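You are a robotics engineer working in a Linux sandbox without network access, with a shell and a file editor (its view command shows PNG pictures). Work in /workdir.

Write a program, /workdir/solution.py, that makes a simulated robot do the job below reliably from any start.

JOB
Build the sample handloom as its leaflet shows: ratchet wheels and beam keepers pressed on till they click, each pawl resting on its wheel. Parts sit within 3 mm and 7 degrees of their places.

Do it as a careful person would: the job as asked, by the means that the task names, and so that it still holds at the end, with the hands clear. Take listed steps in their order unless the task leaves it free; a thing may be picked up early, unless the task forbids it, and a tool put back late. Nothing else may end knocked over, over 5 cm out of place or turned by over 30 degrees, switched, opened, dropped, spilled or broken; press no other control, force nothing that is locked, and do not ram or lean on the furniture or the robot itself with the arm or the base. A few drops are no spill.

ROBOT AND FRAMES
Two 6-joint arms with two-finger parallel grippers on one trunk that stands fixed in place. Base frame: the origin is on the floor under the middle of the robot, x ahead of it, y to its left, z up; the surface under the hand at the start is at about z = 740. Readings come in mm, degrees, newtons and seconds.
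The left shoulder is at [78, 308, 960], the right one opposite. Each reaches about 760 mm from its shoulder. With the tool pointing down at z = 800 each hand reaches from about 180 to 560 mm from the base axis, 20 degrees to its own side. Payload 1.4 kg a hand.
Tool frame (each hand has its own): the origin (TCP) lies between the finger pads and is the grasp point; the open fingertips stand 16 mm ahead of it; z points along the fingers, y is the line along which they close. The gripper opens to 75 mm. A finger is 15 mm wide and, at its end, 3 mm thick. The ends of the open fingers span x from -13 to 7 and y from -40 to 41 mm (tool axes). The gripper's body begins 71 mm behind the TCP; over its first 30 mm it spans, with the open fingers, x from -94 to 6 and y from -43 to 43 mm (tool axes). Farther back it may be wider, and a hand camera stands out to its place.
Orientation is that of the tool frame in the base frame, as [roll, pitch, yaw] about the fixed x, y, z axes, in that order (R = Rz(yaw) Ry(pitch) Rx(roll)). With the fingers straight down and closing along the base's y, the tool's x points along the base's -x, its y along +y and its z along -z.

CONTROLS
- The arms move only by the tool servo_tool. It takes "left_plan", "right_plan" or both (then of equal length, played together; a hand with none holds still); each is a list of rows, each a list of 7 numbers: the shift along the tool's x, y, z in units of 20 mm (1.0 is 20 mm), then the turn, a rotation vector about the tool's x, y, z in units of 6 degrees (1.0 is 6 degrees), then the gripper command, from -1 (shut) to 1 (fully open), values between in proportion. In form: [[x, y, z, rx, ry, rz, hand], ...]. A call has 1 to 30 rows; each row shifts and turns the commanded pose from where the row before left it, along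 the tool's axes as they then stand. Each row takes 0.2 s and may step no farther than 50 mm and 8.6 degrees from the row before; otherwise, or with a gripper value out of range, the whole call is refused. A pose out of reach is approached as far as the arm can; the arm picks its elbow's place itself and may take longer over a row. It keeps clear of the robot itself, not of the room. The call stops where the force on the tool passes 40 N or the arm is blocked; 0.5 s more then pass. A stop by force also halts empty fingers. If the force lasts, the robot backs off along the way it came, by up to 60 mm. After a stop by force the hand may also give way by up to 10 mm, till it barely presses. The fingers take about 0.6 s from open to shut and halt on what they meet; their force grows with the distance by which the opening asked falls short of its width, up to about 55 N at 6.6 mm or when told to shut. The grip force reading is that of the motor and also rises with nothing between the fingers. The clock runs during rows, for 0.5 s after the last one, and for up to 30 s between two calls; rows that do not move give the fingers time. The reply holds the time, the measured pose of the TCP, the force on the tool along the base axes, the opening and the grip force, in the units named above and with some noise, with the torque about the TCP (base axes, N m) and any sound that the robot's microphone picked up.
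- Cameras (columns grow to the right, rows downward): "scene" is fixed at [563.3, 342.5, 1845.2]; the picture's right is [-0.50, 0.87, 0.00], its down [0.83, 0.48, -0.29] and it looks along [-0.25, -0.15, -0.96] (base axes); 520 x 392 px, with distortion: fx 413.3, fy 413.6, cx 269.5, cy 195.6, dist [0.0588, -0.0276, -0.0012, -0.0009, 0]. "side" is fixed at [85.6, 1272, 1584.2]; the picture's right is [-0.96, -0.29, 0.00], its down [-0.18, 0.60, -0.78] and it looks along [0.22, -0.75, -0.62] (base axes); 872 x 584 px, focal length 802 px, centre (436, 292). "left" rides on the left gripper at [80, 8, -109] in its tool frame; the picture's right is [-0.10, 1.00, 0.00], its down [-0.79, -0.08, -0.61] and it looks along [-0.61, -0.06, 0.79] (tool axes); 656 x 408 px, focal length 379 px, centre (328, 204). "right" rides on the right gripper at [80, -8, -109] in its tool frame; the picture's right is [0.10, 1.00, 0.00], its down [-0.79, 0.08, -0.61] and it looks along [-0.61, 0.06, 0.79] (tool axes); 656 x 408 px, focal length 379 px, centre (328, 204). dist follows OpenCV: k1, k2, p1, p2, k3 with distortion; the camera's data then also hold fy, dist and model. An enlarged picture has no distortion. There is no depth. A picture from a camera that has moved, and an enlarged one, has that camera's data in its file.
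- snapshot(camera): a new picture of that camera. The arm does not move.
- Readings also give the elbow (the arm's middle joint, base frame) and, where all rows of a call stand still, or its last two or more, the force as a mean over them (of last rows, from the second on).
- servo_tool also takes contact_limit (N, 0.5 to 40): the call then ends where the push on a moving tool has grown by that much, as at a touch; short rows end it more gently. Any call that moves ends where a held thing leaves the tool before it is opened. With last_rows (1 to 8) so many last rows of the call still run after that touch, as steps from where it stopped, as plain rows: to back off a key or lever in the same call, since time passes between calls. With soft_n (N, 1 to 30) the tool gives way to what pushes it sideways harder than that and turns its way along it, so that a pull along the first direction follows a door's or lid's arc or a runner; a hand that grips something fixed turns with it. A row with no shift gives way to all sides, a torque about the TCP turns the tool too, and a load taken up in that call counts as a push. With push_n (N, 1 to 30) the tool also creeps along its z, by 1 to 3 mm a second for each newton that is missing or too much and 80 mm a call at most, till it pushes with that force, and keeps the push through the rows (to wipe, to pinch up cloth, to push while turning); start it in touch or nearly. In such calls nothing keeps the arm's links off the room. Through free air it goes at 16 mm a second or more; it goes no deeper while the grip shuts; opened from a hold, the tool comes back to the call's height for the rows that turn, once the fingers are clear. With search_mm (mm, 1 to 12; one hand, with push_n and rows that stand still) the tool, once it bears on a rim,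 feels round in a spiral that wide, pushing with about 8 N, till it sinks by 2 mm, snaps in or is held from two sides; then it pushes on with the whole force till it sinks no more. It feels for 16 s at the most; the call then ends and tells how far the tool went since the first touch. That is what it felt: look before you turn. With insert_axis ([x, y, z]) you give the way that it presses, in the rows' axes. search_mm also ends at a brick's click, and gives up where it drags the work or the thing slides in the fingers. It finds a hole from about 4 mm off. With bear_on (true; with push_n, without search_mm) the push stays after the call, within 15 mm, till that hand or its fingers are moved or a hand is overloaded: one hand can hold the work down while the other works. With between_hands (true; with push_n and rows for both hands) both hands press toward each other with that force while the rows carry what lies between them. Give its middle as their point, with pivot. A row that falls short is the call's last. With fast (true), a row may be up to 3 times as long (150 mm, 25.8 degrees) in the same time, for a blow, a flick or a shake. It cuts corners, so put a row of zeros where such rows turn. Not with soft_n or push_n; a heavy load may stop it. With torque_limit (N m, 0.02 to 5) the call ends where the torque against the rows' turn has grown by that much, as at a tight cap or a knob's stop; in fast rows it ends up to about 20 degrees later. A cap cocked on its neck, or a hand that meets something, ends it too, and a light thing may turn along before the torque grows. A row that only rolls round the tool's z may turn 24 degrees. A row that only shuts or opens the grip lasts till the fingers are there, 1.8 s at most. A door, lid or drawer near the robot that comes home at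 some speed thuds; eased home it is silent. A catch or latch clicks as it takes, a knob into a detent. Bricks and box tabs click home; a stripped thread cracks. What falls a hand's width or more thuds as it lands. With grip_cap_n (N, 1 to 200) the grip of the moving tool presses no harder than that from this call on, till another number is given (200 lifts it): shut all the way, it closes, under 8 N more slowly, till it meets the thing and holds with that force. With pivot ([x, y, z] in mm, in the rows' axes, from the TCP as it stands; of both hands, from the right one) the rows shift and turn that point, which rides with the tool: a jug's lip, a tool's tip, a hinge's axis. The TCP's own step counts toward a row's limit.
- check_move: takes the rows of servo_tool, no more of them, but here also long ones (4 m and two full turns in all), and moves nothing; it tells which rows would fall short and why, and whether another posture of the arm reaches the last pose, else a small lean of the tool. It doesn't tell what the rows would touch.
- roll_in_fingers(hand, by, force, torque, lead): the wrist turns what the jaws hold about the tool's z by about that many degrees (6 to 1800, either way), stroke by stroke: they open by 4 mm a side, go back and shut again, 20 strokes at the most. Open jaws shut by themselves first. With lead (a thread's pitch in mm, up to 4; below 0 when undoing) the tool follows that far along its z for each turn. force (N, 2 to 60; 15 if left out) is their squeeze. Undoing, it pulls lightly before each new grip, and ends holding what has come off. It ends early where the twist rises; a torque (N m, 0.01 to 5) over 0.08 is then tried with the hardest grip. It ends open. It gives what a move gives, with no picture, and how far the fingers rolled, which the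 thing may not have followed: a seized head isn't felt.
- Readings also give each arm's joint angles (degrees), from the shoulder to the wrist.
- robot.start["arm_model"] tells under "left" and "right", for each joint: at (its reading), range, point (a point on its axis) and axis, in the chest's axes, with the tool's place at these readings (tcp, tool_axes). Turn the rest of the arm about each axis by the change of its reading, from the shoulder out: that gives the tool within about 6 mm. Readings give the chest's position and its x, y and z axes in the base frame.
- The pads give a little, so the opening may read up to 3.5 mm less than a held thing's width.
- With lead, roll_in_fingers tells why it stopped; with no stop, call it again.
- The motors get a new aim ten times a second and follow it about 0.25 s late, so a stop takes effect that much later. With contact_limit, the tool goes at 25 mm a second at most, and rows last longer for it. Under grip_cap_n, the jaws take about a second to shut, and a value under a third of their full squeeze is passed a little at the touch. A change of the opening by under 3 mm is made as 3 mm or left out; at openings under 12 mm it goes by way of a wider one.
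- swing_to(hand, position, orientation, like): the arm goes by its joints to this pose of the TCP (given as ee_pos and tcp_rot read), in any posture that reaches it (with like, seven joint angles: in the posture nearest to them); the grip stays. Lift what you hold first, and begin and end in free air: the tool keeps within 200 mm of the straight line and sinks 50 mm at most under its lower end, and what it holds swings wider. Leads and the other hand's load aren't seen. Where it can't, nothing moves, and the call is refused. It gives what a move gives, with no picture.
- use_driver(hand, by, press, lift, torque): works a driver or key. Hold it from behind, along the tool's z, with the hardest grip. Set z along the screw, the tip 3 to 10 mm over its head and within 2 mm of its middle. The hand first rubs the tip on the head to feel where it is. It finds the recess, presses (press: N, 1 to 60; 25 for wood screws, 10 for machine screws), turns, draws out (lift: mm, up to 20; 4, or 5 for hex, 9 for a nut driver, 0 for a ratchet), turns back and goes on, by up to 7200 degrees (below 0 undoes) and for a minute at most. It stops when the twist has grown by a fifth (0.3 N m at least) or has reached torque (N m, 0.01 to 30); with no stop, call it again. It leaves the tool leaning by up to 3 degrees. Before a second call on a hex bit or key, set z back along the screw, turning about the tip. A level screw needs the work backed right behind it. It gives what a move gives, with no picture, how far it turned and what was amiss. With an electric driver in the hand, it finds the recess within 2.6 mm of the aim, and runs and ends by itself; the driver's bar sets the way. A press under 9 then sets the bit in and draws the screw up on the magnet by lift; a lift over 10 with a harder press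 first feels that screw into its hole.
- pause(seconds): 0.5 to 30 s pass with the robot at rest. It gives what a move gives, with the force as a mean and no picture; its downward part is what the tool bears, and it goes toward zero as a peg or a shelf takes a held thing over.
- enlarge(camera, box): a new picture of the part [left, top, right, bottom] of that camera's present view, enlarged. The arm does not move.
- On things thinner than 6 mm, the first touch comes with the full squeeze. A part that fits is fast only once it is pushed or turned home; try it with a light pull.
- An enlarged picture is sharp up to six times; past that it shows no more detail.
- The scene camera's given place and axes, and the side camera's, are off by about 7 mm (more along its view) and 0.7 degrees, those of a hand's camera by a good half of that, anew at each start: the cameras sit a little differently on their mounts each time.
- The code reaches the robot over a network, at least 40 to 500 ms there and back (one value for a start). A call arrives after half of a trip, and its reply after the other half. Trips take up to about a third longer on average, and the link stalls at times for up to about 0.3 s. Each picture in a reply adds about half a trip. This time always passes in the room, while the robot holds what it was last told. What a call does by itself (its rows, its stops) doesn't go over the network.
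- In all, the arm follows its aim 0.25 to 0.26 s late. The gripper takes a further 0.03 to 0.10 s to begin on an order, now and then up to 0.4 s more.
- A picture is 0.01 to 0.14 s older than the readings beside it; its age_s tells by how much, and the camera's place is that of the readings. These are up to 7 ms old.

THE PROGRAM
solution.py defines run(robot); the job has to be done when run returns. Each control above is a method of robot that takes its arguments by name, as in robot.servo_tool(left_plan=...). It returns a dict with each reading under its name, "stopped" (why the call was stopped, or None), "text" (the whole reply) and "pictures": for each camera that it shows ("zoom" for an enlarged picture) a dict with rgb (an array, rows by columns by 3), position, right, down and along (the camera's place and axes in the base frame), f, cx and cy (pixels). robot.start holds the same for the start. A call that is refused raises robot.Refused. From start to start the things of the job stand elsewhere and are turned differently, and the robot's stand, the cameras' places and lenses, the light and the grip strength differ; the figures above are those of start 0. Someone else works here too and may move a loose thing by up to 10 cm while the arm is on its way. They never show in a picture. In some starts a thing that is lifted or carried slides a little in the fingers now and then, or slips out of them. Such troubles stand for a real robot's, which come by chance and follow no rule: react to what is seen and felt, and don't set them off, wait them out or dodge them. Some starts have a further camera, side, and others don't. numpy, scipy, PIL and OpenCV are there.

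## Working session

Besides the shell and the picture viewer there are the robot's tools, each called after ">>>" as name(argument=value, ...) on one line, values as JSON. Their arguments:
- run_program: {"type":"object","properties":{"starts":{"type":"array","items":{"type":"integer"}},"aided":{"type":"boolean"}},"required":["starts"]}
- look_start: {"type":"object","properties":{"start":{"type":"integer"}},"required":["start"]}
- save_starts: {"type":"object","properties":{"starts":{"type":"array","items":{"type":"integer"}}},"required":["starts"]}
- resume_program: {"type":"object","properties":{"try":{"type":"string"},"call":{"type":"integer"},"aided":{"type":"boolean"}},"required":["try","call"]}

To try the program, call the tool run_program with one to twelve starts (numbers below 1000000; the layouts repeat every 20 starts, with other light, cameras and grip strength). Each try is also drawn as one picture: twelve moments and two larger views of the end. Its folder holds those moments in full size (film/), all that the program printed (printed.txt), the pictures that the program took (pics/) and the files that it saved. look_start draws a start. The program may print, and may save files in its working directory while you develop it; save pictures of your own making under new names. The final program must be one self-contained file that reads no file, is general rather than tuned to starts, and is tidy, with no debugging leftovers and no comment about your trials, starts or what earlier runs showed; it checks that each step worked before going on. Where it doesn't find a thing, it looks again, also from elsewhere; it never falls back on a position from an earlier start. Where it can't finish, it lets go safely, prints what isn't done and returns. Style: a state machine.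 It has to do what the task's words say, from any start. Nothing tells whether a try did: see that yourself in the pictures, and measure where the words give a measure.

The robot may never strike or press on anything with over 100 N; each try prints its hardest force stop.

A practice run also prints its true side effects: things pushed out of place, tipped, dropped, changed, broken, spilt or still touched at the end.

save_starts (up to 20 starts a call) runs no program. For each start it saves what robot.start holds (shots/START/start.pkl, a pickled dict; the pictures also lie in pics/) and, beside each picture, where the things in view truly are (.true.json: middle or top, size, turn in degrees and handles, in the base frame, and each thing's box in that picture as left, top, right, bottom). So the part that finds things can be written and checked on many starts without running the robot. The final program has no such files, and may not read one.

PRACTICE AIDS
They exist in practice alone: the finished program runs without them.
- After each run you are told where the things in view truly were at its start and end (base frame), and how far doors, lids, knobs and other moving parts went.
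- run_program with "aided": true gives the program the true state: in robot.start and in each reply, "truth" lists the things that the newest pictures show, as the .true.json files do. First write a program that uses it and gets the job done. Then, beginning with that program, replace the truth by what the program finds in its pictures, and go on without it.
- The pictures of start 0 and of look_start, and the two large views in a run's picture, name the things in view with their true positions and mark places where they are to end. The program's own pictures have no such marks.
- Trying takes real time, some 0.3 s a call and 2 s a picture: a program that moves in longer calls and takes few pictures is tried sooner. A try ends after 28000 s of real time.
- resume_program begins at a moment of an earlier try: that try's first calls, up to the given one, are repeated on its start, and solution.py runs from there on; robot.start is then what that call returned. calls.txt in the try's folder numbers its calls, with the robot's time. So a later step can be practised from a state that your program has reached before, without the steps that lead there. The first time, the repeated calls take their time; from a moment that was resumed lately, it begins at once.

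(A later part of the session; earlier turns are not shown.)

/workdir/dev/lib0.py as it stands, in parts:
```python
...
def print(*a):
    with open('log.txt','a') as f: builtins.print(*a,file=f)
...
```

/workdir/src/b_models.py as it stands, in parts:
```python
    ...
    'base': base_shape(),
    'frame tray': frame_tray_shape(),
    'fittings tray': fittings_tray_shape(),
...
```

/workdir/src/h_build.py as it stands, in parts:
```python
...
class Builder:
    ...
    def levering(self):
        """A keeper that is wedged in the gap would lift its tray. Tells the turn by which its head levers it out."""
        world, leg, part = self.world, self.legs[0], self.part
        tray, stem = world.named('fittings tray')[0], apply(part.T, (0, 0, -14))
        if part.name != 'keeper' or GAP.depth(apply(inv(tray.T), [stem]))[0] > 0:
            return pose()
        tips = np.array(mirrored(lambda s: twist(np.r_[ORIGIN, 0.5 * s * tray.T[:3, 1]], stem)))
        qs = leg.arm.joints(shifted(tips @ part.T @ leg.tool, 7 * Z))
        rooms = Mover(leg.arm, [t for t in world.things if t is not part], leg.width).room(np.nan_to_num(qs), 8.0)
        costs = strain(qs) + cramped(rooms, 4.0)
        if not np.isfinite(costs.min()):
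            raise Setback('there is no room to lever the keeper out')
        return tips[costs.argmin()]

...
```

```bash
cd /workdir && awk '$1>=856 && $1<=963' runs/049_start52/log.txt | grep -E " fit " | cut -c1-200 | sed 's/fittings tray/ft/; s/frame tray/frt/' | grep -v "^9[0-3]" | head -24; python3 - <<'EOF'
import cv2,numpy as np,glob
d='/workdir/runs/049_start52/'
g=lambda n:cv2.resize(cv2.imread(sorted(glob.glob(d+'f*_%d.jpg'%n))[-1]),(480,300))
fs=sorted(glob.glob(d+'f*_8[6-7][0-9].jpg')); print([f[-13:] for f in fs])
a=np.hstack([g(863),g(875),g(944)]); b=cv2.imread(d+'z_id0971.jpg'); b=cv2.resize(b,(a.shape[1],int(b.shape[0]*a.shape[1]/b.shape[1])))
cv2.imwrite('/workdir/v/a.png',np.vstack([a,b]))
EOF
```

```text
856    fit 128  sc 624 cam [ 1.7  1.5 -0. ] 0.2 | keeper 0.83/223 [1.2 2.  0. ] 1.0 | ft 0.79/162 [1.2 1.7 0. ] 0.2 | base 0.83/145  | plain side 0.95/151  | pinned side 0.95/361  | post 1.
860    fit 129  sc 71 cam [-0.6 -0.5 -1.4] 0.4 | keeper 1.00/75 [-0.6 -4.3 -0.4] 1.0 | ft 0.81/162 [ 0.  -4.5  0. ] 0.0 0.2s
863    fit 130  sc 68 cam [ 0.  -0.3  0.6] 0.3 | keeper 1.00/63 [-1.2  0.6 -0.3] 0.5 | ft 0.81/160 [-0.4  0.6  0. ] 0.1 0.1s
876    fit 131  sc 142 cam [-0. -0.  0.] 0.0 | ft 0.82/269 [-0.8 -0.2  0. ] 0.2 | shuttle 0.60/84 [-0.7 -0.2  0. ] 0.2 | pawl 0.90/60  | pawl 1.00/58  | keeper 0.92/12  | keeper 0.94/34  0.
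877    fit 132  sc 436 cam [-0. -0.  0.] 0.0 | base 0.77/221 [ 0.6 -0.2  0. ] 0.0 | cloth beam 0.84/147 [ 0.6 -0.2  0. ] 0.0 | warp beam 0.79/223  | wheel 0.77/13  | wheel 0.86/21  | keeper 0.79/42  |
878    fit 133  sc 115 cam [-0. -0.  0.] 0.0 | frt 0.77/262 [-0. -0.  0.] 0.0 | heddle 0.94/151 [-0. -0.  0.] 0.0 0.1s
879    fit 134  sc 55 cam [-1.5  0.1 -1.3] 0.2 | ft 0.79/164 [1.6 0.3 0. ] 0.0 | keeper 0.95/42 [0.8 0.2 0.6] 0.8 0.3s
881    fit 135  sc 216 cam [0.7 1.7 1. ] 0.4 | ft 0.07/165 [-1.7 -1.3  0. ] 0.1 | base 0.84/31 [-0.  -0.4  0. ] 0.0 | plain side 0.94/18  | pinned side 0.96/158  | rail 0.99/164  | warp bea
888    fit 136  sc 535 cam [ 0.8 -1.3 -0.1] 0.2 | ft 0.07/247 [-1.3  0.2  0. ] 0.2 | base 0.96/70 [-0.2 -0.4  0. ] 0.0 | frt 0.00/1  | plain side 0.95/160  | pinned side 0.93/250  | 
940    fit 139  sc 679 cam [ 1.5  1.5 -0.8] 0.5 | keeper 0.89/236 [2.5 1.4 0.1] 0.4 | ft 0.06/154 [-1.7 -0.8  0. ] 0.2 | base 0.76/174  | plain side 0.93/162  | pinned side 0.93/382  | post
944    fit 140  sc 4 cam [ 1.2 -0.6  2.4] 0.2 | keeper 0.00/64 [-2.   0.4  0. ] 0.5 | ft 0.09/159 [-1.2  0.9  0. ] 0.5 0.1s
944    fit 141 W sc 16 cam [-0.4 -4.2  1.7] 1.3 | keeper 0.16/70 [4.  3.9 0.1] 2.0 | ft 0.32/155 [1.2 4.2 0. ] 1.8 0.2s
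951    fit 142  sc 19 cam [-0. -0.  0.] 0.0 | ft 0.05/264 [ 0.8 11.6  0. ] 0.1 | shuttle 0.08/137 [ 0.8 11.6  0. ] 0.1 | pawl 0.00/61  | pawl 0.00/58  | keeper 0.24/34  | keeper 0.24/34  0.
952    fit 143  sc 99 cam [-0. -0.  0.] 0.0 | ft 0.72/258 [ 2.  -1.  -0.9] 0.4 | shuttle 0.84/56 [ 1.9 -1.  -0.9] 0.4 | pawl 0.88/25  | pawl 0.79/24  | keeper 0.92/13  | keeper 0.85/13  0.1
952    fit 144  sc 28 cam [-0. -0.  0.] 0.0 | ft 0.19/257 [4.6 7.4 2.2] 0.3 | shuttle 0.23/57 [4.7 7.4 2.2] 0.3 | pawl 0.00/26  | pawl 0.00/26  | keeper 0.43/14  | keeper 0.23/13  0.1s
952    fit 145  sc 31 cam [-0. -0.  0.] 0.0 | ft 0.23/260 [0.  2.2 3.5] 1.3 | shuttle 0.20/55 [-0.1  2.4  3.6] 1.3 | pawl 0.08/25  | pawl 0.00/23  | keeper 0.54/13  | keeper 0.42/12  0.1s
952    fit 146  sc 57 cam [-0. -0.  0.] 0.0 | ft 0.53/259 [5.  2.  4.6] 0.8 | shuttle 0.11/57 [4.9 2.  4.7] 0.8 | pawl 0.00/26  | pawl 0.75/24  | keeper 0.31/13  | keeper 0.85/13  0.1s
953    fit 147  sc 146 cam [-0. -0.  0.] 0.0 | ft 0.84/265 [-0.7 -0.1  0. ] 0.1 | shuttle 0.50/137 [-0.7 -0.1  0. ] 0.1 | pawl 1.00/59  | pawl 1.00/58  | keeper 0.68/34  | keeper 0.94/34  0
954    fit 148  sc 451 cam [-0. -0.  0.] 0.0 | base 0.87/221 [ 0. -0.  0.] 0.0 | cloth beam 0.74/147 [ 0. -0.  0.] 0.0 | warp beam 0.82/221  | wheel 0.69/13  | wheel 0.64/14  | keeper 0.81/42  | keepe
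955    fit 149  sc 116 cam [-0. -0.  0.] 0.0 | frt 0.76/262 [0. 0. 0.] 0.0 | heddle 0.94/151 [-0.  0.  0.] 0.0 0.1s
959    fit 150  sc 131 cam [ 0.9 -1.   0.1] 0.4 | ft 0.91/164 [0.  1.3 0. ] 0.0 | base 0.89/66 [-1.1 -0.9  0. ] 0.2 | pinned side 0.85/78  | rail 0.75/28  | cloth beam 0.82/11  | warp beam 
962    fit 151  sc 62 cam [-0.7 -0.9  0.6] 0.4 | ft 0.81/165 [ 1.2 -0.8  0. ] 0.1 | base 0.66/56 [0.4 0.8 0. ] 0.2 | pinned side 1.00/11  | rail 0.88/8  0.2s
['f0129_860.jpg', 'f0130_863.jpg', 'f0131_876.jpg', 'f0132_877.jpg', 'f0133_878.jpg', 'f0134_879.jpg']Traceback (most recent call last):
  File "<stdin>", line 5, in <module>
  File "<stdin>", line 3, in <lambda>
IndexError: list index out of range
```

View /workdir/v/a.png

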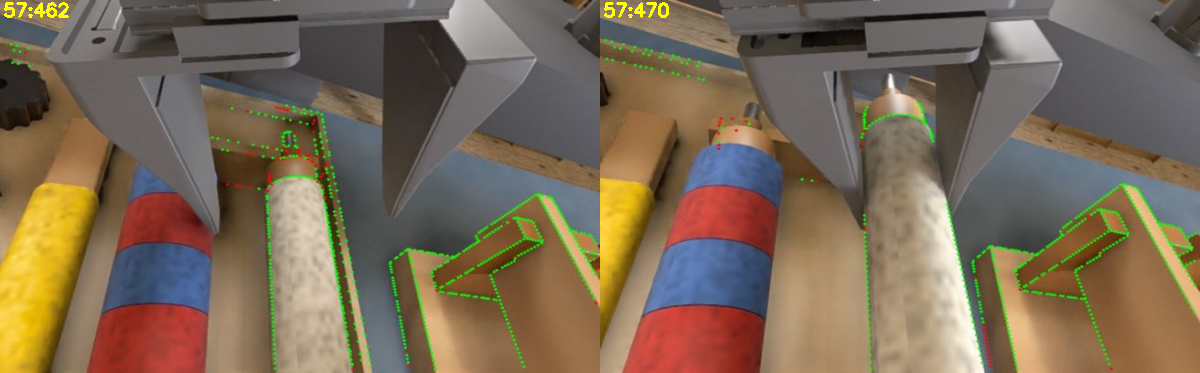

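```bash
cd /workdir; ls; wc -l src/*.py; cat src/0_head.py src/h_build.py
```

```text
dev
pics
runs
shots
solution.py
src
src_old10
src_old5
src_old6
src_old7
src_old8
src_old9
start0
v
    11 src/0_head.py
   213 src/a_geom.py
   135 src/b_models.py
   340 src/c_vision.py
   248 src/d_arm.py
   121 src/e_plan.py
   347 src/f_loom.py
   378 src/g_world.py
   705 src/h_build.py
  2498 total
import contextlib
import functools
import itertools
import math

import cv2
import numpy as np
from scipy.optimize import least_squares
from scipy.spatial import ConvexHull
from scipy.spatial.transform import Rotation

# ---------------------------------------------------------------- putting a part in

class Insertion:
    """Leads the part in an arm's hand to its seat. Places are told as U, V and the way left to go.

    The arm is too soft to hit a narrow guide at once. So the part lands leaning and a little aside, with its low
    edge over the opening, and is swept across under a light press till that edge meets the guide's wall."""

    LIGHT, FIRM, PUSH = 3.5, 8.0, 4.5
    HOVER, ASTRAY, SPRING, ATTEMPTS = 8.0, 8.0, 2.5, 8

    def __init__(self, world, arm, fitting, seat):
        self.world, self.arm, self.fitting, self.seat, self.part = world, arm, fitting, seat, arm.load
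        self.nose = fitting.nose * fitting.way @ seat[:3, :3]
        self.guides = [t for t, T in world.built.items() if gaps(self.part.shape, t.shape, (inv(T) @ seat)[None])[0] < 1.5]
        self.signs, self.steep, self.leaning, self.shift = np.ones(2), 1.0, np.zeros(2, bool), np.zeros(3)

    @property
    def seated(self):
        return shifted(self.world.base.T @ self.seat, self.shift)

    @property
    def frame(self):
        way = self.fitting.way
        return pose(apply(self.seated, self.nose), self.world.base.T[:3, :3] @ np.column_stack([X, np.cross(X, way), -way]))

    @property
    def spot(self):
        return -self.fitting.aside * self.signs * self.leaning

    def tool(self, across, left):
        """The tool's pose for the part at a place, with its present lean."""
        u, v = np.radians(self.fitting.slant * self.signs * self.leaning * self.steep)
        return self.frame @ pose((*across, left), rot((-v, u, 0))) @ inv(self.frame) @ self.seated @ inv(self.arm.grip)

    def where(self, tool=None):
        return apply(inv(self.frame) @ (self.arm.tool if tool is None else tool) @ self.arm.grip, self.nose)

    def compliance(self):
        axes = self.frame[:3, :3]
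        return axes.T @ self.arm.compliance(apply(self.frame, self.where())) @ axes

    def lead(self, across, left):
        self.arm.slide(self.tool(across, left), step=2.5)

    def bear(self, press, push=(0, 0), across=None):
        """Presses the part along its way and pushes it across, in newtons."""
        at = self.where()
        across = np.clip(at[:2] if across is None else across, -self.ASTRAY - 2, self.ASTRAY + 2)
        self.arm.bear(self.tool(across, max(at[2], -5)), [(apply(self.frame, at), self.frame[:3, :3] @ (*push, -press))])

    def leans(self):
        """The ways of leaning the part, as signs and steepness, the roomiest first."""
        fitting, mover, options = self.fitting, self.world.mover(self.arm), []
        self.leaning = np.ones(2, bool)
        for steep, *signs in itertools.product((1.0, 0.5), *[(-1, 1) if slant > 0 else (-1,) for slant in fitting.slant]):
            self.signs, self.steep = np.array(signs), steep
            qs = self.arm.joints(np.array([self.tool(self.spot * share, fitting.entry + 5) for share in (0, 1)]))
            if np.isfinite(strain(qs)).all():
                options.append(((strain(qs) + cramped(mover.room(qs, 8.0) + 3)).sum() - 7 * steep, signs, steep))
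        if not options:
            raise Setback('there is no room to lean the part')
        return [(np.array(signs), steep) for cost, signs, steep in sorted(options) if cost <= min(options)[0] + 3]

    def measure(self):
        """Looks how the part and its guides stand to each other."""
        world, mouth = self.world, apply(self.frame, (0, 0, self.fitting.entry))
        fit = world.look(self.arm, starts=32, close=self.part, slack=2.5)
        if fit.support[self.part] < 0.55:
            fit = world.look(self.arm, starts=96, close=self.part, slack=7.0)
        if max(fit.shares(self.part, 12).values(), default=0) < 0.5:
            raise Setback(f'the {self.part.name} is not in the fingers as it was')
        if fit.share([world.base, *world.built]) < 0.45:
            raise Setback('the loom is not where it was')
        shifts = [apply(t.T @ inv(world.base.T @ world.built[t]), mouth) - mouth for t in self.guides]
        self.shift = np.mean(shifts or [np.zeros(3)], 0)

    def hover(self):
        """Brings the part before its guide as the cameras see it."""
        self.leaning, left = np.ones(2, bool), self.fitting.entry + self.HOVER
        self.arm.settle(self.tool(self.spot, left + 3), 2.0)
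        self.measure()
        self.arm.settle(self.tool(self.spot, left), 1.5)

    def descend(self, press, free=False):
        """Moves the part on till it stalls under a press, and tells how far it has to go.

        While it is free it is steered. Against a stop, that would drag it sideways, so there it is pressed."""
        fitting, at, aim = self.fitting, self.where(), self.where(self.arm.aimed)
        start, least, across, left, stalls = at[2], at[2], aim[:2], aim[2], 0
        while at[2] > -3 and stalls < 2:
            self.leaning &= at[2] > fitting.levels - 4
            if free:
                across = self.spot + np.clip(across + 0.6 * (self.spot - at[:2]) - self.spot, -3, 3)
                left -= np.clip(min(abs(left - level) for level in (*fitting.rims, fitting.short)) / 2, 2.5, 12)
                self.lead(across, left)
                at = self.where()
                free = at[2] - left < (3 if at[2] < fitting.entry + 2 else 6)
            else:
                if at[2] < start - 5:
                    press = self.FIRM if at[2] < min(fitting.rims) - 4 else self.LIGHT
                self.bear(press)
                at = self.where()
                across, left, free = at[:2], at[2] - 0.5, at[2] < least - self.SPRING
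                stalls = 0 if at[2] < least - 0.8 else stalls + 1
            least = min(least, at[2])
        return at[2]

    def land(self, rim, across):
        """Lifts the part off a rim, and sets it down again at a place."""
        at, aim = self.where(), across
        top = max(at[2], rim) + 4
        self.lead(at[:2], top)
        for left in top - 1.5 * np.arange(4):
            self.lead(aim, left)
            aim = aim + np.clip(0.6 * (across - self.where()[:2]), -1.2, 1.2)

    def sweep(self, axis, sign, beyond):
        """Pushes the part across till it sinks or stays at least so far beyond its middle, and sets it upright."""
        way, softness, give = np.eye(2)[axis] * sign, self.compliance()[axis, axis], self.fitting.give[axis]
        start, trail = self.where(), [-np.inf] * 2
        for offset in np.arange(1, 16) * max(3.5, 0.5 * softness):
            self.bear(self.LIGHT, offset / softness * way, start[:2])
            at = self.where()
            trail.append(at[:2] @ way)
            stays = trail[-1] > beyond + give and trail[-1] - trail[-3] < 1.0
            hard = offset - (trail[-1] - start[:2] @ way) > self.PUSH * softness
            if at[2] < start[2] - 3.5 or stays or hard or trail[-1] > self.ASTRAY + give - 3:
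                break
        self.bear(self.LIGHT + 1.5, 0.8 * way)
        self.leaning[axis] = False
        self.bear(self.LIGHT + 1.5, 0.8 * way)

    def sweeps(self, rim, axes):
        """Sweeps the part to and fro on a rim. After each sweep it yields how far the part has to go."""
        for k, ((sign, beyond), axis) in enumerate(itertools.product(((1, 0.5), (-1, -1), (1, 2.5)), axes)):
            at, caught = self.where(), (np.arange(2) != axis) & (rim < max(self.fitting.rims))
            self.leaning[list(axes[axes.index(axis):])] = sign > 0 and at[2] > rim - 2.5
            across = np.where(caught, -0.5, 1) * self.spot
            if self.leaning[axis] and (at[axis] * self.signs[axis] > 2 if k else np.abs(at[:2] - across).max() > 3):
                self.land(rim, across)
                self.bear(self.LIGHT)
            self.sweep(axis, sign * self.signs[axis], beyond)
            yield self.descend(self.FIRM)

    def pecks(self, rim, axes):
        """Where a part cannot lean, it is set down again and again, a little to either side."""
        for step in (1.6, -3.2, 4.8, -6.4, 4.0, -1.6):
            self.shift = self.shift + step * self.frame[:3, axes[0]]
            self.land(rim, self.spot)
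            yield self.descend(self.LIGHT, free=True)

    def attempt(self):
        """Lands the part and works it over each rim that stops it. Tells whether it got home."""
        fitting = self.fitting
        remedies = {rim: (self.sweeps if fitting.slant[axes[0]] else self.pecks)(rim, axes) for rim, axes in fitting.rims.items()}
        self.hover()
        left = self.descend(self.LIGHT, free=True)
        while left > (5 if fitting.clicks else 2.5):
            rim = min(remedies, key=lambda level: abs(level - left))
            if left > rim + 9 or np.abs(self.where()[:2]).max() > 2 * self.ASTRAY:
                return False
            left = next(remedies[rim], np.inf)
        return (np.abs(self.where()[:2]) < self.ASTRAY + fitting.give).all()

    def back_off(self):
        self.bear(0)
        self.lead(self.where()[:2], self.fitting.entry + self.HOVER)

    def go_home(self):
        for self.signs, self.steep in itertools.islice(itertools.cycle(self.leans()), self.ATTEMPTS):
            if self.attempt():
                return
            self.back_off()
        raise Setback(f'the {self.part.name} does not go in')

    def ease(self):
        """Takes the strain off the arm, so that it does not spring when the fingers open."""
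        self.leaning[:] = False
        self.bear(2, across=self.where()[:2] * (self.fitting.give == 0))


class Threading(Insertion):
    """Leads a wheel or a pawl onto its pin, till the inner finger meets the loom.

    The loom's frame rocks away by some mm under the lightest push, so only the cameras tell how far the part is on."""

    ROCK, PUSH, SPRING = 7.0, 7.5, 4.5

    def bear(self, press, push=(0, 0), across=None):
        """The part is held to its line, since friction would carry the loose beam along with it."""
        super().bear(press, push, self.spot if across is None else across)

    def attempt(self):
        self.hover()
        self.shift = self.shift - self.ROCK * self.frame[:3, 2]
        self.descend(self.LIGHT, free=True)
        self.measure()
        at = self.where()
        if np.abs(at[:2]).max() > self.ASTRAY or at[2] < -self.ASTRAY:
            return False
        if at[2] > self.fitting.short:
            self.sweep(V, self.signs[V], 0.5)
        self.leaning[:] = False
        for press in (3, 4, 5, 6, 7):
            self.bear(press)
        self.measure()
        at = self.where()
        return -self.ASTRAY < at[2] < self.fitting.short and np.linalg.norm(at[:2]) < self.ASTRAY

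    def ease(self):
        self.bear(0)


class Laying(Insertion):
    """Lays the shuttle or a keeper into its notches. Nothing guides it along V, so it is set right by sight."""

    def ease(self):
        self.leaning[:] = False
        self.bear(0)
        if not self.arm.clicked:
            self.arm.settle(self.tool((0, 0), 4), 1.5, tries=1)
            self.measure()
            self.arm.settle(self.tool((0, 0), 3.5), 1.0, tries=2)
            self.lead(self.where(self.arm.aimed)[:2], -1.0)


class Press:
    """Presses a keeper home with the tips of the shut fingers. Points and turns are in the base's frame."""

    OPENING, MOST = 0.0, 27

    def __init__(self, world, seat):
        self.world, self.foothold, options = world, self.aim_at(seat), []
        for self.arm, self.R in itertools.product(world.arms, self.stances()):
            tool = self.tool(self.foothold, self.OPENING)
            qs = self.arm.joints(np.array([shifted(tool, 8 * Z), tool @ pose(-Planner.BACK * Z)]))
            if np.isfinite(strain(qs)).all():
                aims = np.array([self.arm.strained(tool, self.pushes(tool, force)) for force in (0, self.MOST)])
                cost = strain(np.clip([*qs, aims[1]], LOWEST + 1, HIGHEST - 1)).mean() + np.abs(aims[1] - qs[0]).max() / 8
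                options.append((cost + 8 * (1 + self.R[2, 2]), self.arm, self.R, qs, aims))
        options = [(cost + cramped(min(*Mover(arm, world.things, self.OPENING).room(qs, 8.0),
                                       *Mover.guard(arm, aims, self.OPENING) + 8), 2.0), arm, R)
                   for cost, arm, R, qs, aims in sorted(options, key=lambda option: option[0])[:60]]
        cost, self.arm, self.R = min(options, key=lambda option: option[0], default=(np.inf, None, None))
        if not np.isfinite(cost):
            raise Setback('there is no room to press the part home')

    @staticmethod
    def aim_at(seat):
        return seat[:3, 3] + 13 * Z

    @staticmethod
    def stances():
        return [turn(Y, a) @ turn(X, b) @ turn(Z, yaw) @ DOWN
                for a in range(-40, 41, 20) for b in range(-40, 41, 20) for yaw in range(0, 360, 45)]

    def tip(self, opening):
        """The point of the tool that bears down."""
        return TIP - np.clip(60 * self.R[2] * (1, 1, 0), (-5.5, -2, 0), (5.5, 2, 0))

    def tool(self, point, opening):
        return self.world.base.T @ pose(point - self.R @ self.tip(opening), self.R)

    def pushes(self, tool, force):
        return [(apply(tool, self.tip(self.arm.opening)), -force * Z)]

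    def where(self):
        return apply(inv(self.world.base.T) @ self.arm.tool, self.tip(self.arm.opening))

    def anchor(self):
        return np.r_[self.foothold[:2], self.where()[2]]

    def bear(self, force):
        tool = self.tool(self.anchor(), self.arm.opening)
        self.arm.bear(tool, self.pushes(tool, force))

    def land(self):
        arm, world = self.arm, self.world
        if not world.other(arm).watching:
            world.park(world.other(arm))
        arm.jaws(self.OPENING)
        world.reach(arm, self.tool(self.foothold, self.OPENING) @ pose(-30 * Z))
        world.look(arm, starts=24)
        arm.settle(self.tool(self.foothold + 8 * Z, self.OPENING))
        arm.slide(self.tool(self.foothold - 3 * Z, self.OPENING), step=2.0)

    def step(self, force):
        """Presses with a force, and tells whether the fingers are still where they belong."""
        self.bear(force)
        return self.where()[2] > self.foothold[2] - 14

    def leave(self):
        self.arm.slide(self.arm.aimed @ pose(-Planner.BACK * Z), step=5.0)

    def run(self):
        """Presses ever harder till the part clicks, and tells whether it did."""
        self.land()
        self.arm.clicked = False
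        for force in range(3, self.MOST + 1, 2):
< truncated lines 338-421 >
...ate machine: each state does one thing, checks it, and returns the next state or raises a Setback."""

    PATIENCE, HOPELESS, MARGIN = 8, 1000.0, 15 * X

    def __init__(self, robot):
        self.world, self.steps = World(robot), leaflet_steps()
        self.place, self.legs, self.holding, self.insertion = None, [], None, None
        self.setbacks, self.misses, self.rested, self.hauls, self.inspections = 0, [], None, 0, 0

    def run(self, state):
        while state:
            try:
                state = state()
            except (Setback, self.world.robot.Refused) as setback:
                print(f'Setback: {setback}.')
                self.setbacks += 1
                state = self.recover if self.setbacks <= self.PATIENCE else self.give_up
                if self.setbacks > self.PATIENCE + 2:
                    break
        undone = [place.kind for place in self.places if not place.done]
        print('Not done: ' + ', '.join(undone) + '.' if undone else 'The loom is built.')

    @property
    def places(self):
        return [place for step in self.steps for place in step]

    @property
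    def part(self):
        return self.place.part

    @property
    def held(self):
        """The leg by which the part is in a hand, if it is."""
        if self.holding and self.holding.arm.load:
            self.holding.tool = inv(self.holding.arm.grip)
            return self.holding
        return None

    def planner(self):
        world, leeway = self.world, 3.5 if self.held else 1.8
        return Planner(world.arms, world.things, self.part, self.place, world.base.T, leeway, self.setbacks)

    def rise(self):
        for arm in self.world.arms:
            self.world.travel(arm, np.r_[arm.q[0], arm.parked[1:5], arm.q[5]])
            self.world.park(arm)
        return self.survey

    def survey(self):
        self.world.survey()
        return self.calibrate

    def calibrate(self):
        for arm in self.world.arms:
            self.world.calibrate(arm)
            self.world.park(arm)
        return self.lay_out

    def effort(self, base, whole=True):
        """What it would cost to build the loom with the base at a pose: the whole work, or just putting the parts in."""
        things, total = [Thing(t.name, t.shape, base if t.name == 'base' else t.T) for t in self.world.things], 0.0
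        loose = list(things)
        for place in itertools.takewhile(lambda _: whole or total < self.HOPELESS, self.places):
            part = loose.pop([t.name for t in loose].index(place.kind))
            planner = Planner(self.world.arms, things, part, place, base)
            total += min(planner.plan()[0] if whole else np.min(list(planner.last_costs.values())), self.HOPELESS)
            part.T = base @ place.home
        return total

    def lay_out(self):
        """The base is alike both ways round, so the pinned side goes where the hands work best."""
        base = self.world.base
        effort, base.T = min(((self.effort(T), T) for T in base.T @ kind_of('base').alike), key=lambda option: option[0])
        self.world.anchors[base] = base.T
        if not self.hauls:
            effort += self.effort(shifted(base.T, self.MARGIN), whole=False)
        return self.choose if effort < self.HOPELESS or self.hauls > 2 else self.draw_near

    def draw_near(self):
        """Moves the base to where the hands can work all round it. The trays tell how near the table surely reaches."""
        world, base, options = self.world, self.world.base, []
        trays = [t for t in world.holders if t is not base]
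        edge = min(apply(t.T, t.shape.corners)[:, 0].min() for t in trays)
        for nearer, turned in itertools.product(range(25, 151, 25), (-15, 0, 15)):
            goals = [shifted(base.T @ spun(Z, turned), (-nearer, aside, 0)) for aside in (0, 12, -12, 25, -25)]
            rooms = [Obstacles(trays).room([(base.shape, line(base.T, goal, 20.0))], 8.0).min() for goal in goals]
            goal = goals[np.argmax(rooms)]
            overhang = max(edge - apply(goal, base.shape.corners)[:, 0].min(), 0)
            if max(rooms) > 3 and overhang < 110:
                effort = min(self.effort(shifted(T, self.MARGIN), whole=False) for T in goal @ kind_of('base').alike)
                options.append((effort + overhang / 25 + nearer / 80 + abs(turned) / 15, goal))
        cost, goal = min(options, key=lambda option: option[0], default=(np.inf, None))
        if cost > self.HOPELESS:
            return self.choose
        self.hauls += 1
        haul(world, goal)
        return self.lay_out

    def choose(self):
        place = next((p for p in self.places if not p.done), None)
        if not place:
            return self.inspect
        self.place, self.setbacks, self.misses, self.rested = place, 0, [], None
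        place.part = next(t for t in self.world.named(place.kind) if t not in self.world.built)
        return self.plan

    def plan(self):
        held = self.held
        _, self.legs = self.planner().plan(held)
        if not self.legs:
            raise Setback(f'there is no way to bring the {self.part.name} to its place')
        if not held:
            return self.spot
        return {Leg.PLACE: self.carry, Leg.PASS: self.offer, Leg.PUT_DOWN: self.put_down}[self.legs[0].ending]

    def spot(self):
        """Brings the open hand before the part and looks where exactly that is."""
        world, leg, part, offered = self.world, self.legs[0], self.part, self.held
        arm, before = leg.arm, leg.tool @ pose(-Planner.BACK * Z)
        if not offered:
            world.park(world.other(arm))
        arm.jaws(OPEN if world.mover(arm, OPEN).room([arm.joints(part.T @ before)])[0] > 5 else leg.opening)
        world.reach(arm, part.T @ before)
        for _ in range(3):
            middle = apply(part.T, part.shape.middle)
            play = Freedom([part], middle, 2.5, 2) if offered else Freedom([part], middle, (2.5, 2.5, 0.7), (1, 1, 3))
            if world.look(arm, [part], [play], 24).support[part] < (0.45 if offered or self.setbacks else 0.6):
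                self.misses.append(middle)
                raise Setback(f'the {part.name} is not where it was')
            if apart(arm.tool, part.T @ before)[0] < 4:
                return self.grasp
            arm.settle(part.T @ before, 2.0)
        raise Setback(f'the hand does not get to the {part.name}')

    def levering(self):
        """A keeper that is wedged in the gap would lift its tray. Tells the turn by which its head levers it out."""
        world, leg, part = self.world, self.legs[0], self.part
        tray, stem = world.named('fittings tray')[0], apply(part.T, (0, 0, -14))
        if part.name != 'keeper' or GAP.depth(apply(inv(tray.T), [stem]))[0] > 0:
            return pose()
        tips = np.array(mirrored(lambda s: twist(np.r_[ORIGIN, 0.5 * s * tray.T[:3, 1]], stem)))
        qs = leg.arm.joints(shifted(tips @ part.T @ leg.tool, 7 * Z))
        rooms = Mover(leg.arm, [t for t in world.things if t is not part], leg.width).room(np.nan_to_num(qs), 8.0)
        costs = strain(qs) + cramped(rooms, 4.0)
        if not np.isfinite(costs.min()):
            raise Setback('there is no room to lever the keeper out')
        return tips[costs.argmin()]

    def grasp(self):
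        leg, part, giving = self.legs[0], self.part, self.held
        arm, levering = leg.arm, self.levering()
        if not arm.seize(part.T @ leg.tool, leg.opening, leg.width):
            raise Setback(f'the fingers missed the {part.name}')
        if not giving:
            self.rested = Thing(part.name, part.shape, part.T, part.holder)
        self.holding, self.place.fast = leg, False
        arm.take(part, inv(leg.tool))
        if giving:
            giving.arm.let_go(giving.opening)
        else:
            arm.slide(levering @ arm.aimed, step=3.0)
            arm.slide(shifted(arm.aimed, Planner.LIFT * Z), step=8.0)
        arm.carry()
        return self.weigh

    def weigh(self):
        """Looks how the part sits in the fingers. If that can't be made out, it is put back."""
        arm = self.holding.arm
        for slack in (2.0, 7.0):
            if self.world.look(arm, starts=48, slack=slack).support[self.part] > 0.45:
                return self.plan
            arm.grip = arm.flush
        self.legs = [self.held.until(self.rested.T, Leg.PUT_BACK)]
        return self.put_down

    def offer(self):
        leg = self.legs.pop(0)
        self.world.reach(leg.arm, leg.end @ leg.tool)
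        self.world.look(leg.arm)
        return self.spot

    def put_down(self):
        world, leg, part = self.world, self.legs[0], self.part
        arm = leg.arm
        world.park(world.other(arm))
        world.reach(arm, shifted(leg.end, Planner.LIFT * Z) @ leg.tool)
        world.look(arm)
        arm.settle(shifted(leg.end, 8 * Z) @ inv(arm.grip))
        arm.slide(shifted(arm.aimed, -14 * Z), step=3.0)
        arm.slide(shifted(arm.tool, -2 * Z), step=5.0)
        arm.let_go(leg.opening)
        part.holder = world.holder_under(part)
        self.setbacks += 1
        if self.setbacks > self.PATIENCE:
            return self.finish
        return self.search if leg.ending == Leg.PUT_BACK else self.plan

    def carry(self):
        world, arm = self.world, self.legs[0].arm
        fitting, end = self.place.fitting, self.legs[0].end
        manner = {'wheel': Threading, 'pawl': Threading, 'keeper': Laying, 'shuttle': Laying}.get(self.part.name, Insertion)
        insertion = manner(world, arm, fitting, inv(world.base.T) @ end)
        world.park(world.other(arm))
        world.reach(arm, insertion.tool((0, 0), fitting.entry + Planner.STAND_OFF))
        world.look(arm, starts=24)
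        sought = [self.part, Thing(self.part.name, self.part.shape, end), *(insertion.guides or [world.base])]
        world.watch(world.other(arm), apply(insertion.frame, (0, 0, fitting.entry)), sought, (arm.tool @ arm.mount)[:3, 3])
        self.insertion = insertion
        return self.insert

    def insert(self):
        insertion = self.insertion
        insertion.arm.clicked = False
        insertion.go_home()
        insertion.ease()
        return self.release

    def release(self):
        leg, seat, self.insertion = self.legs.pop(0), self.insertion.seat, None
        self.world.build_in(self.part, self.place.settling @ seat)
        leg.arm.let_go(leg.opening)
        self.place.fast, self.place.pressed = leg.arm.clicked or not self.place.fitting.clicks, False
        return self.check if self.place.fast else self.press

    def press(self):
        manner = Clamp if self.part.name == 'wheel' else Press
        self.place.pressed = True
        self.place.fast = any(manner(self.world, self.world.built[self.part]).run() for _ in range(2))
        if not self.place.fast:
            raise Setback(f'the {self.part.name} does not click')
        return self.check

    def sits(self, place, arm):
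        """Looks, and if in doubt from elsewhere again, whether a part sits in its place.

        A part that has clicked home may lie hidden under others."""
        world, part = self.world, place.part
        for again in (False, True):
            if again:
                arm = world.show(apply(world.base.T, place.home[:3, 3]), part) or arm
            play = Freedom([part], part.T[:3, 3], 1.5 + 0.015 * (part.shape.high - part.shape.low), 2, part.T[:3, :3])
            fit = world.look(arm, [part], [play], 32, close=part)
            if fit.support[part] > 0.5 and fit.count[part] > 25 and place.holds(inv(world.base.T) @ part.T):
                return True
        return fit.count[part] <= 25 and place.fitting.clicks

    def check(self):
        arm = min(self.world.arms, key=lambda arm: apart(arm.tool, self.part.T)[0])
        if not self.sits(self.place, arm):
            raise Setback(f'the {self.part.name} is not in its place')
        self.place.done = True
        return self.choose

    def inspect(self):
        """Looks whether the parts that sit loosest are still in their places."""
        self.inspections += 1
        for self.place in self.steps[-2] + self.steps[-1]:
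            if not self.sits(self.place, self.world.nearest(self.world.base.T[:3, 3])):
                self.place.done, self.setbacks, self.misses, self.rested = False, 0, [], None
                return self.search if self.inspections < 4 else self.finish
        return self.finish

    def withdraw(self, arm):
        """Takes the strain off an arm, and draws it and its load back from whatever they touch."""
        arm.relax()
        if not arm.load and arm.opening > arm.asked + 3:
            arm.jaws(arm.opening + 8)
        for _ in range(2):
            if self.world.mover(arm).room([arm.q])[0] < 6:
                out = self.insertion.frame[:3, 2] if self.insertion else Z
                with contextlib.suppress(Setback):
                    arm.slide(shifted(arm.aimed, 40 * (out if arm.load else -arm.tool[:3, 2])), step=8.0)

    def recover(self):
        """Frees both hands after a setback, and takes the job up again from what is found."""
        for arm in sorted(self.world.arms, key=lambda arm: bool(arm.load)):
            self.withdraw(arm)
        self.insertion = None
        if not self.place:
            return self.rise
        if not self.held:
            return self.search
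        for holder in self.world.holders:
            self.world.refit(holder)
        return self.weigh

    def search(self):
        """Finds the trays, the base and the part anew."""
        world, part = self.world, self.part
        world.built.pop(part, None)
        if self.rested and apart(part.T, self.rested.T)[0] < Planner.LIFT + 30:
            part.T, part.holder = self.rested.T, self.rested.holder
        for arm in world.arms:
            world.park(arm)
        for holder in world.holders:
            world.refit(holder)
        self.rested = None
        if not Search(world, part, self.misses).run():
            raise Setback(f'the {part.name} is not to be found')
        part.holder, seat = world.holder_under(part), inv(world.base.T) @ part.T
        if not self.place.holds(seat) or self.place.pressed and not self.place.fast:
            return self.plan
        world.build_in(part, min(self.place.home @ kind_of(part.name).alike, key=lambda T: apart(T, seat)[1]))
        return self.press if self.place.fitting.clicks and not self.place.fast else self.check

    def give_up(self):
        for arm in self.world.arms:
            self.withdraw(arm)
        if not self.held:
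            return self.finish
        _, self.legs = min(self.planner().freeing([(0, self.held)], np.inf), key=lambda plan: plan[0], default=(0, []))
        return self.put_down if self.legs else self.finish

    def finish(self):
        for arm in self.world.arms:
            self.world.park(arm)
        return None


def run(robot):
    builder = Builder(robot)
    builder.run(builder.rise)
```

```bash
cd /workdir; sed -n 322,415p src/h_build.py
```

```text
    def stances():
        return [turn(Y, lean) @ turn(X, 11) @ turn(Z, yaw) @ DOWN for lean in range(-40, 41, 10) for yaw in (0, 180)]

    def tip(self, opening):
        return TIP + np.sign(self.R[1, 1]) * opening / 2 * Y

    def pushes(self, tool, force):
        inner = self.tip(self.arm.opening)
        return [(apply(tool, inner), -(force + 7) * Z), (apply(tool, inner * (1, -1, 1)), force * self.world.base.T[:3, 1])]

    def anchor(self):
        return np.r_[self.foothold[0], self.where()[1:]]

    def land(self):
        super().land()
        for opening in (54, 47, 42):
            self.bear(0)
            self.arm.jaws(opening)

    def step(self, force):
        self.bear(force)
        self.arm.jaws(0, squeeze=2 + 0.7 * force)
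        return self.arm.opening > 24

    def leave(self):
        """Opened wide, the inner finger would push the beam out of the wheel again."""
        self.arm.jaws(self.arm.opening + 3, squeeze=3)
        super().leave()


def haul(world, goal):
    """Draws the base along the table to about a pose, by one of its ledges."""
    base, kind = world.base, kind_of('base')
    things = [t for t in world.things if t is not base]
    costs = np.array([kind.costs + sum(working(arm, things, T @ kind.tools, kind.openings, Planner.LIFT * Z) for T in (base.T, goal))
                      for arm in world.arms])
    if not np.isfinite(costs.min()):
        raise Setback('there is no way to take hold of the base')
    side, k = np.unravel_index(costs.argmin(), costs.shape)
    arm, tool, opening = world.arms[side], kind.tools[k], kind.openings[k]
    world.reach(arm, base.T @ tool @ pose(-Planner.BACK * Z))
    world.look(arm, starts=24)
    if not arm.seize(base.T @ tool, opening, kind.widths[k]):
        raise Setback('the fingers missed the base')
    grip, way, pull = inv(arm.tool) @ base.T, unit(goal[:3, 3] - base.T[:3, 3]), 1
    for T in line(arm.tool, goal @ inv(grip), 10.0):
        for pull in range(pull, 11):
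            arm.bear(T, [(T[:3, 3], pull * way + 1.5 * Z)])
            if (T[:3, 3] - arm.tool[:3, 3]) @ way < 4:
                break
    arm.relax()
    moved = arm.tool @ grip
    base.T = flat(*moved[:2, 3], base.T[2, 3], heading(moved))
    arm.let_go(opening)
    world.park(arm)
    for holder in world.holders:
        world.refit(holder)


# ---------------------------------------------------------------- the job

class Builder:
    """The state machine: each state does one thing, checks it, and returns the next state or raises a Setback."""

    PATIENCE, HOPELESS, MARGIN = 8, 1000.0, 15 * X

    def __init__(self, robot):
        self.world, self.steps = World(robot), leaflet_steps()
        self.place, self.legs, self.holding, self.insertion = None, [], None, None
        self.setbacks, self.misses, self.rested, self.hauls, self.inspections = 0, [], None, 0, 0

    def run(self, state):
        while state:
            try:
                state = state()
            except (Setback, self.world.robot.Refused) as setback:
                print(f'Setback: {setback}.')
                self.setbacks += 1
                state = self.recover if self.setbacks <= self.PATIENCE else self.give_up
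                if self.setbacks > self.PATIENCE + 2:
                    break
        undone = [place.kind for place in self.places if not place.done]
        print('Not done: ' + ', '.join(undone) + '.' if undone else 'The loom is built.')

    @property
    def places(self):
        return [place for step in self.steps for place in step]

    @property
    def part(self):
        return self.place.part

    @property
    def held(self):
```

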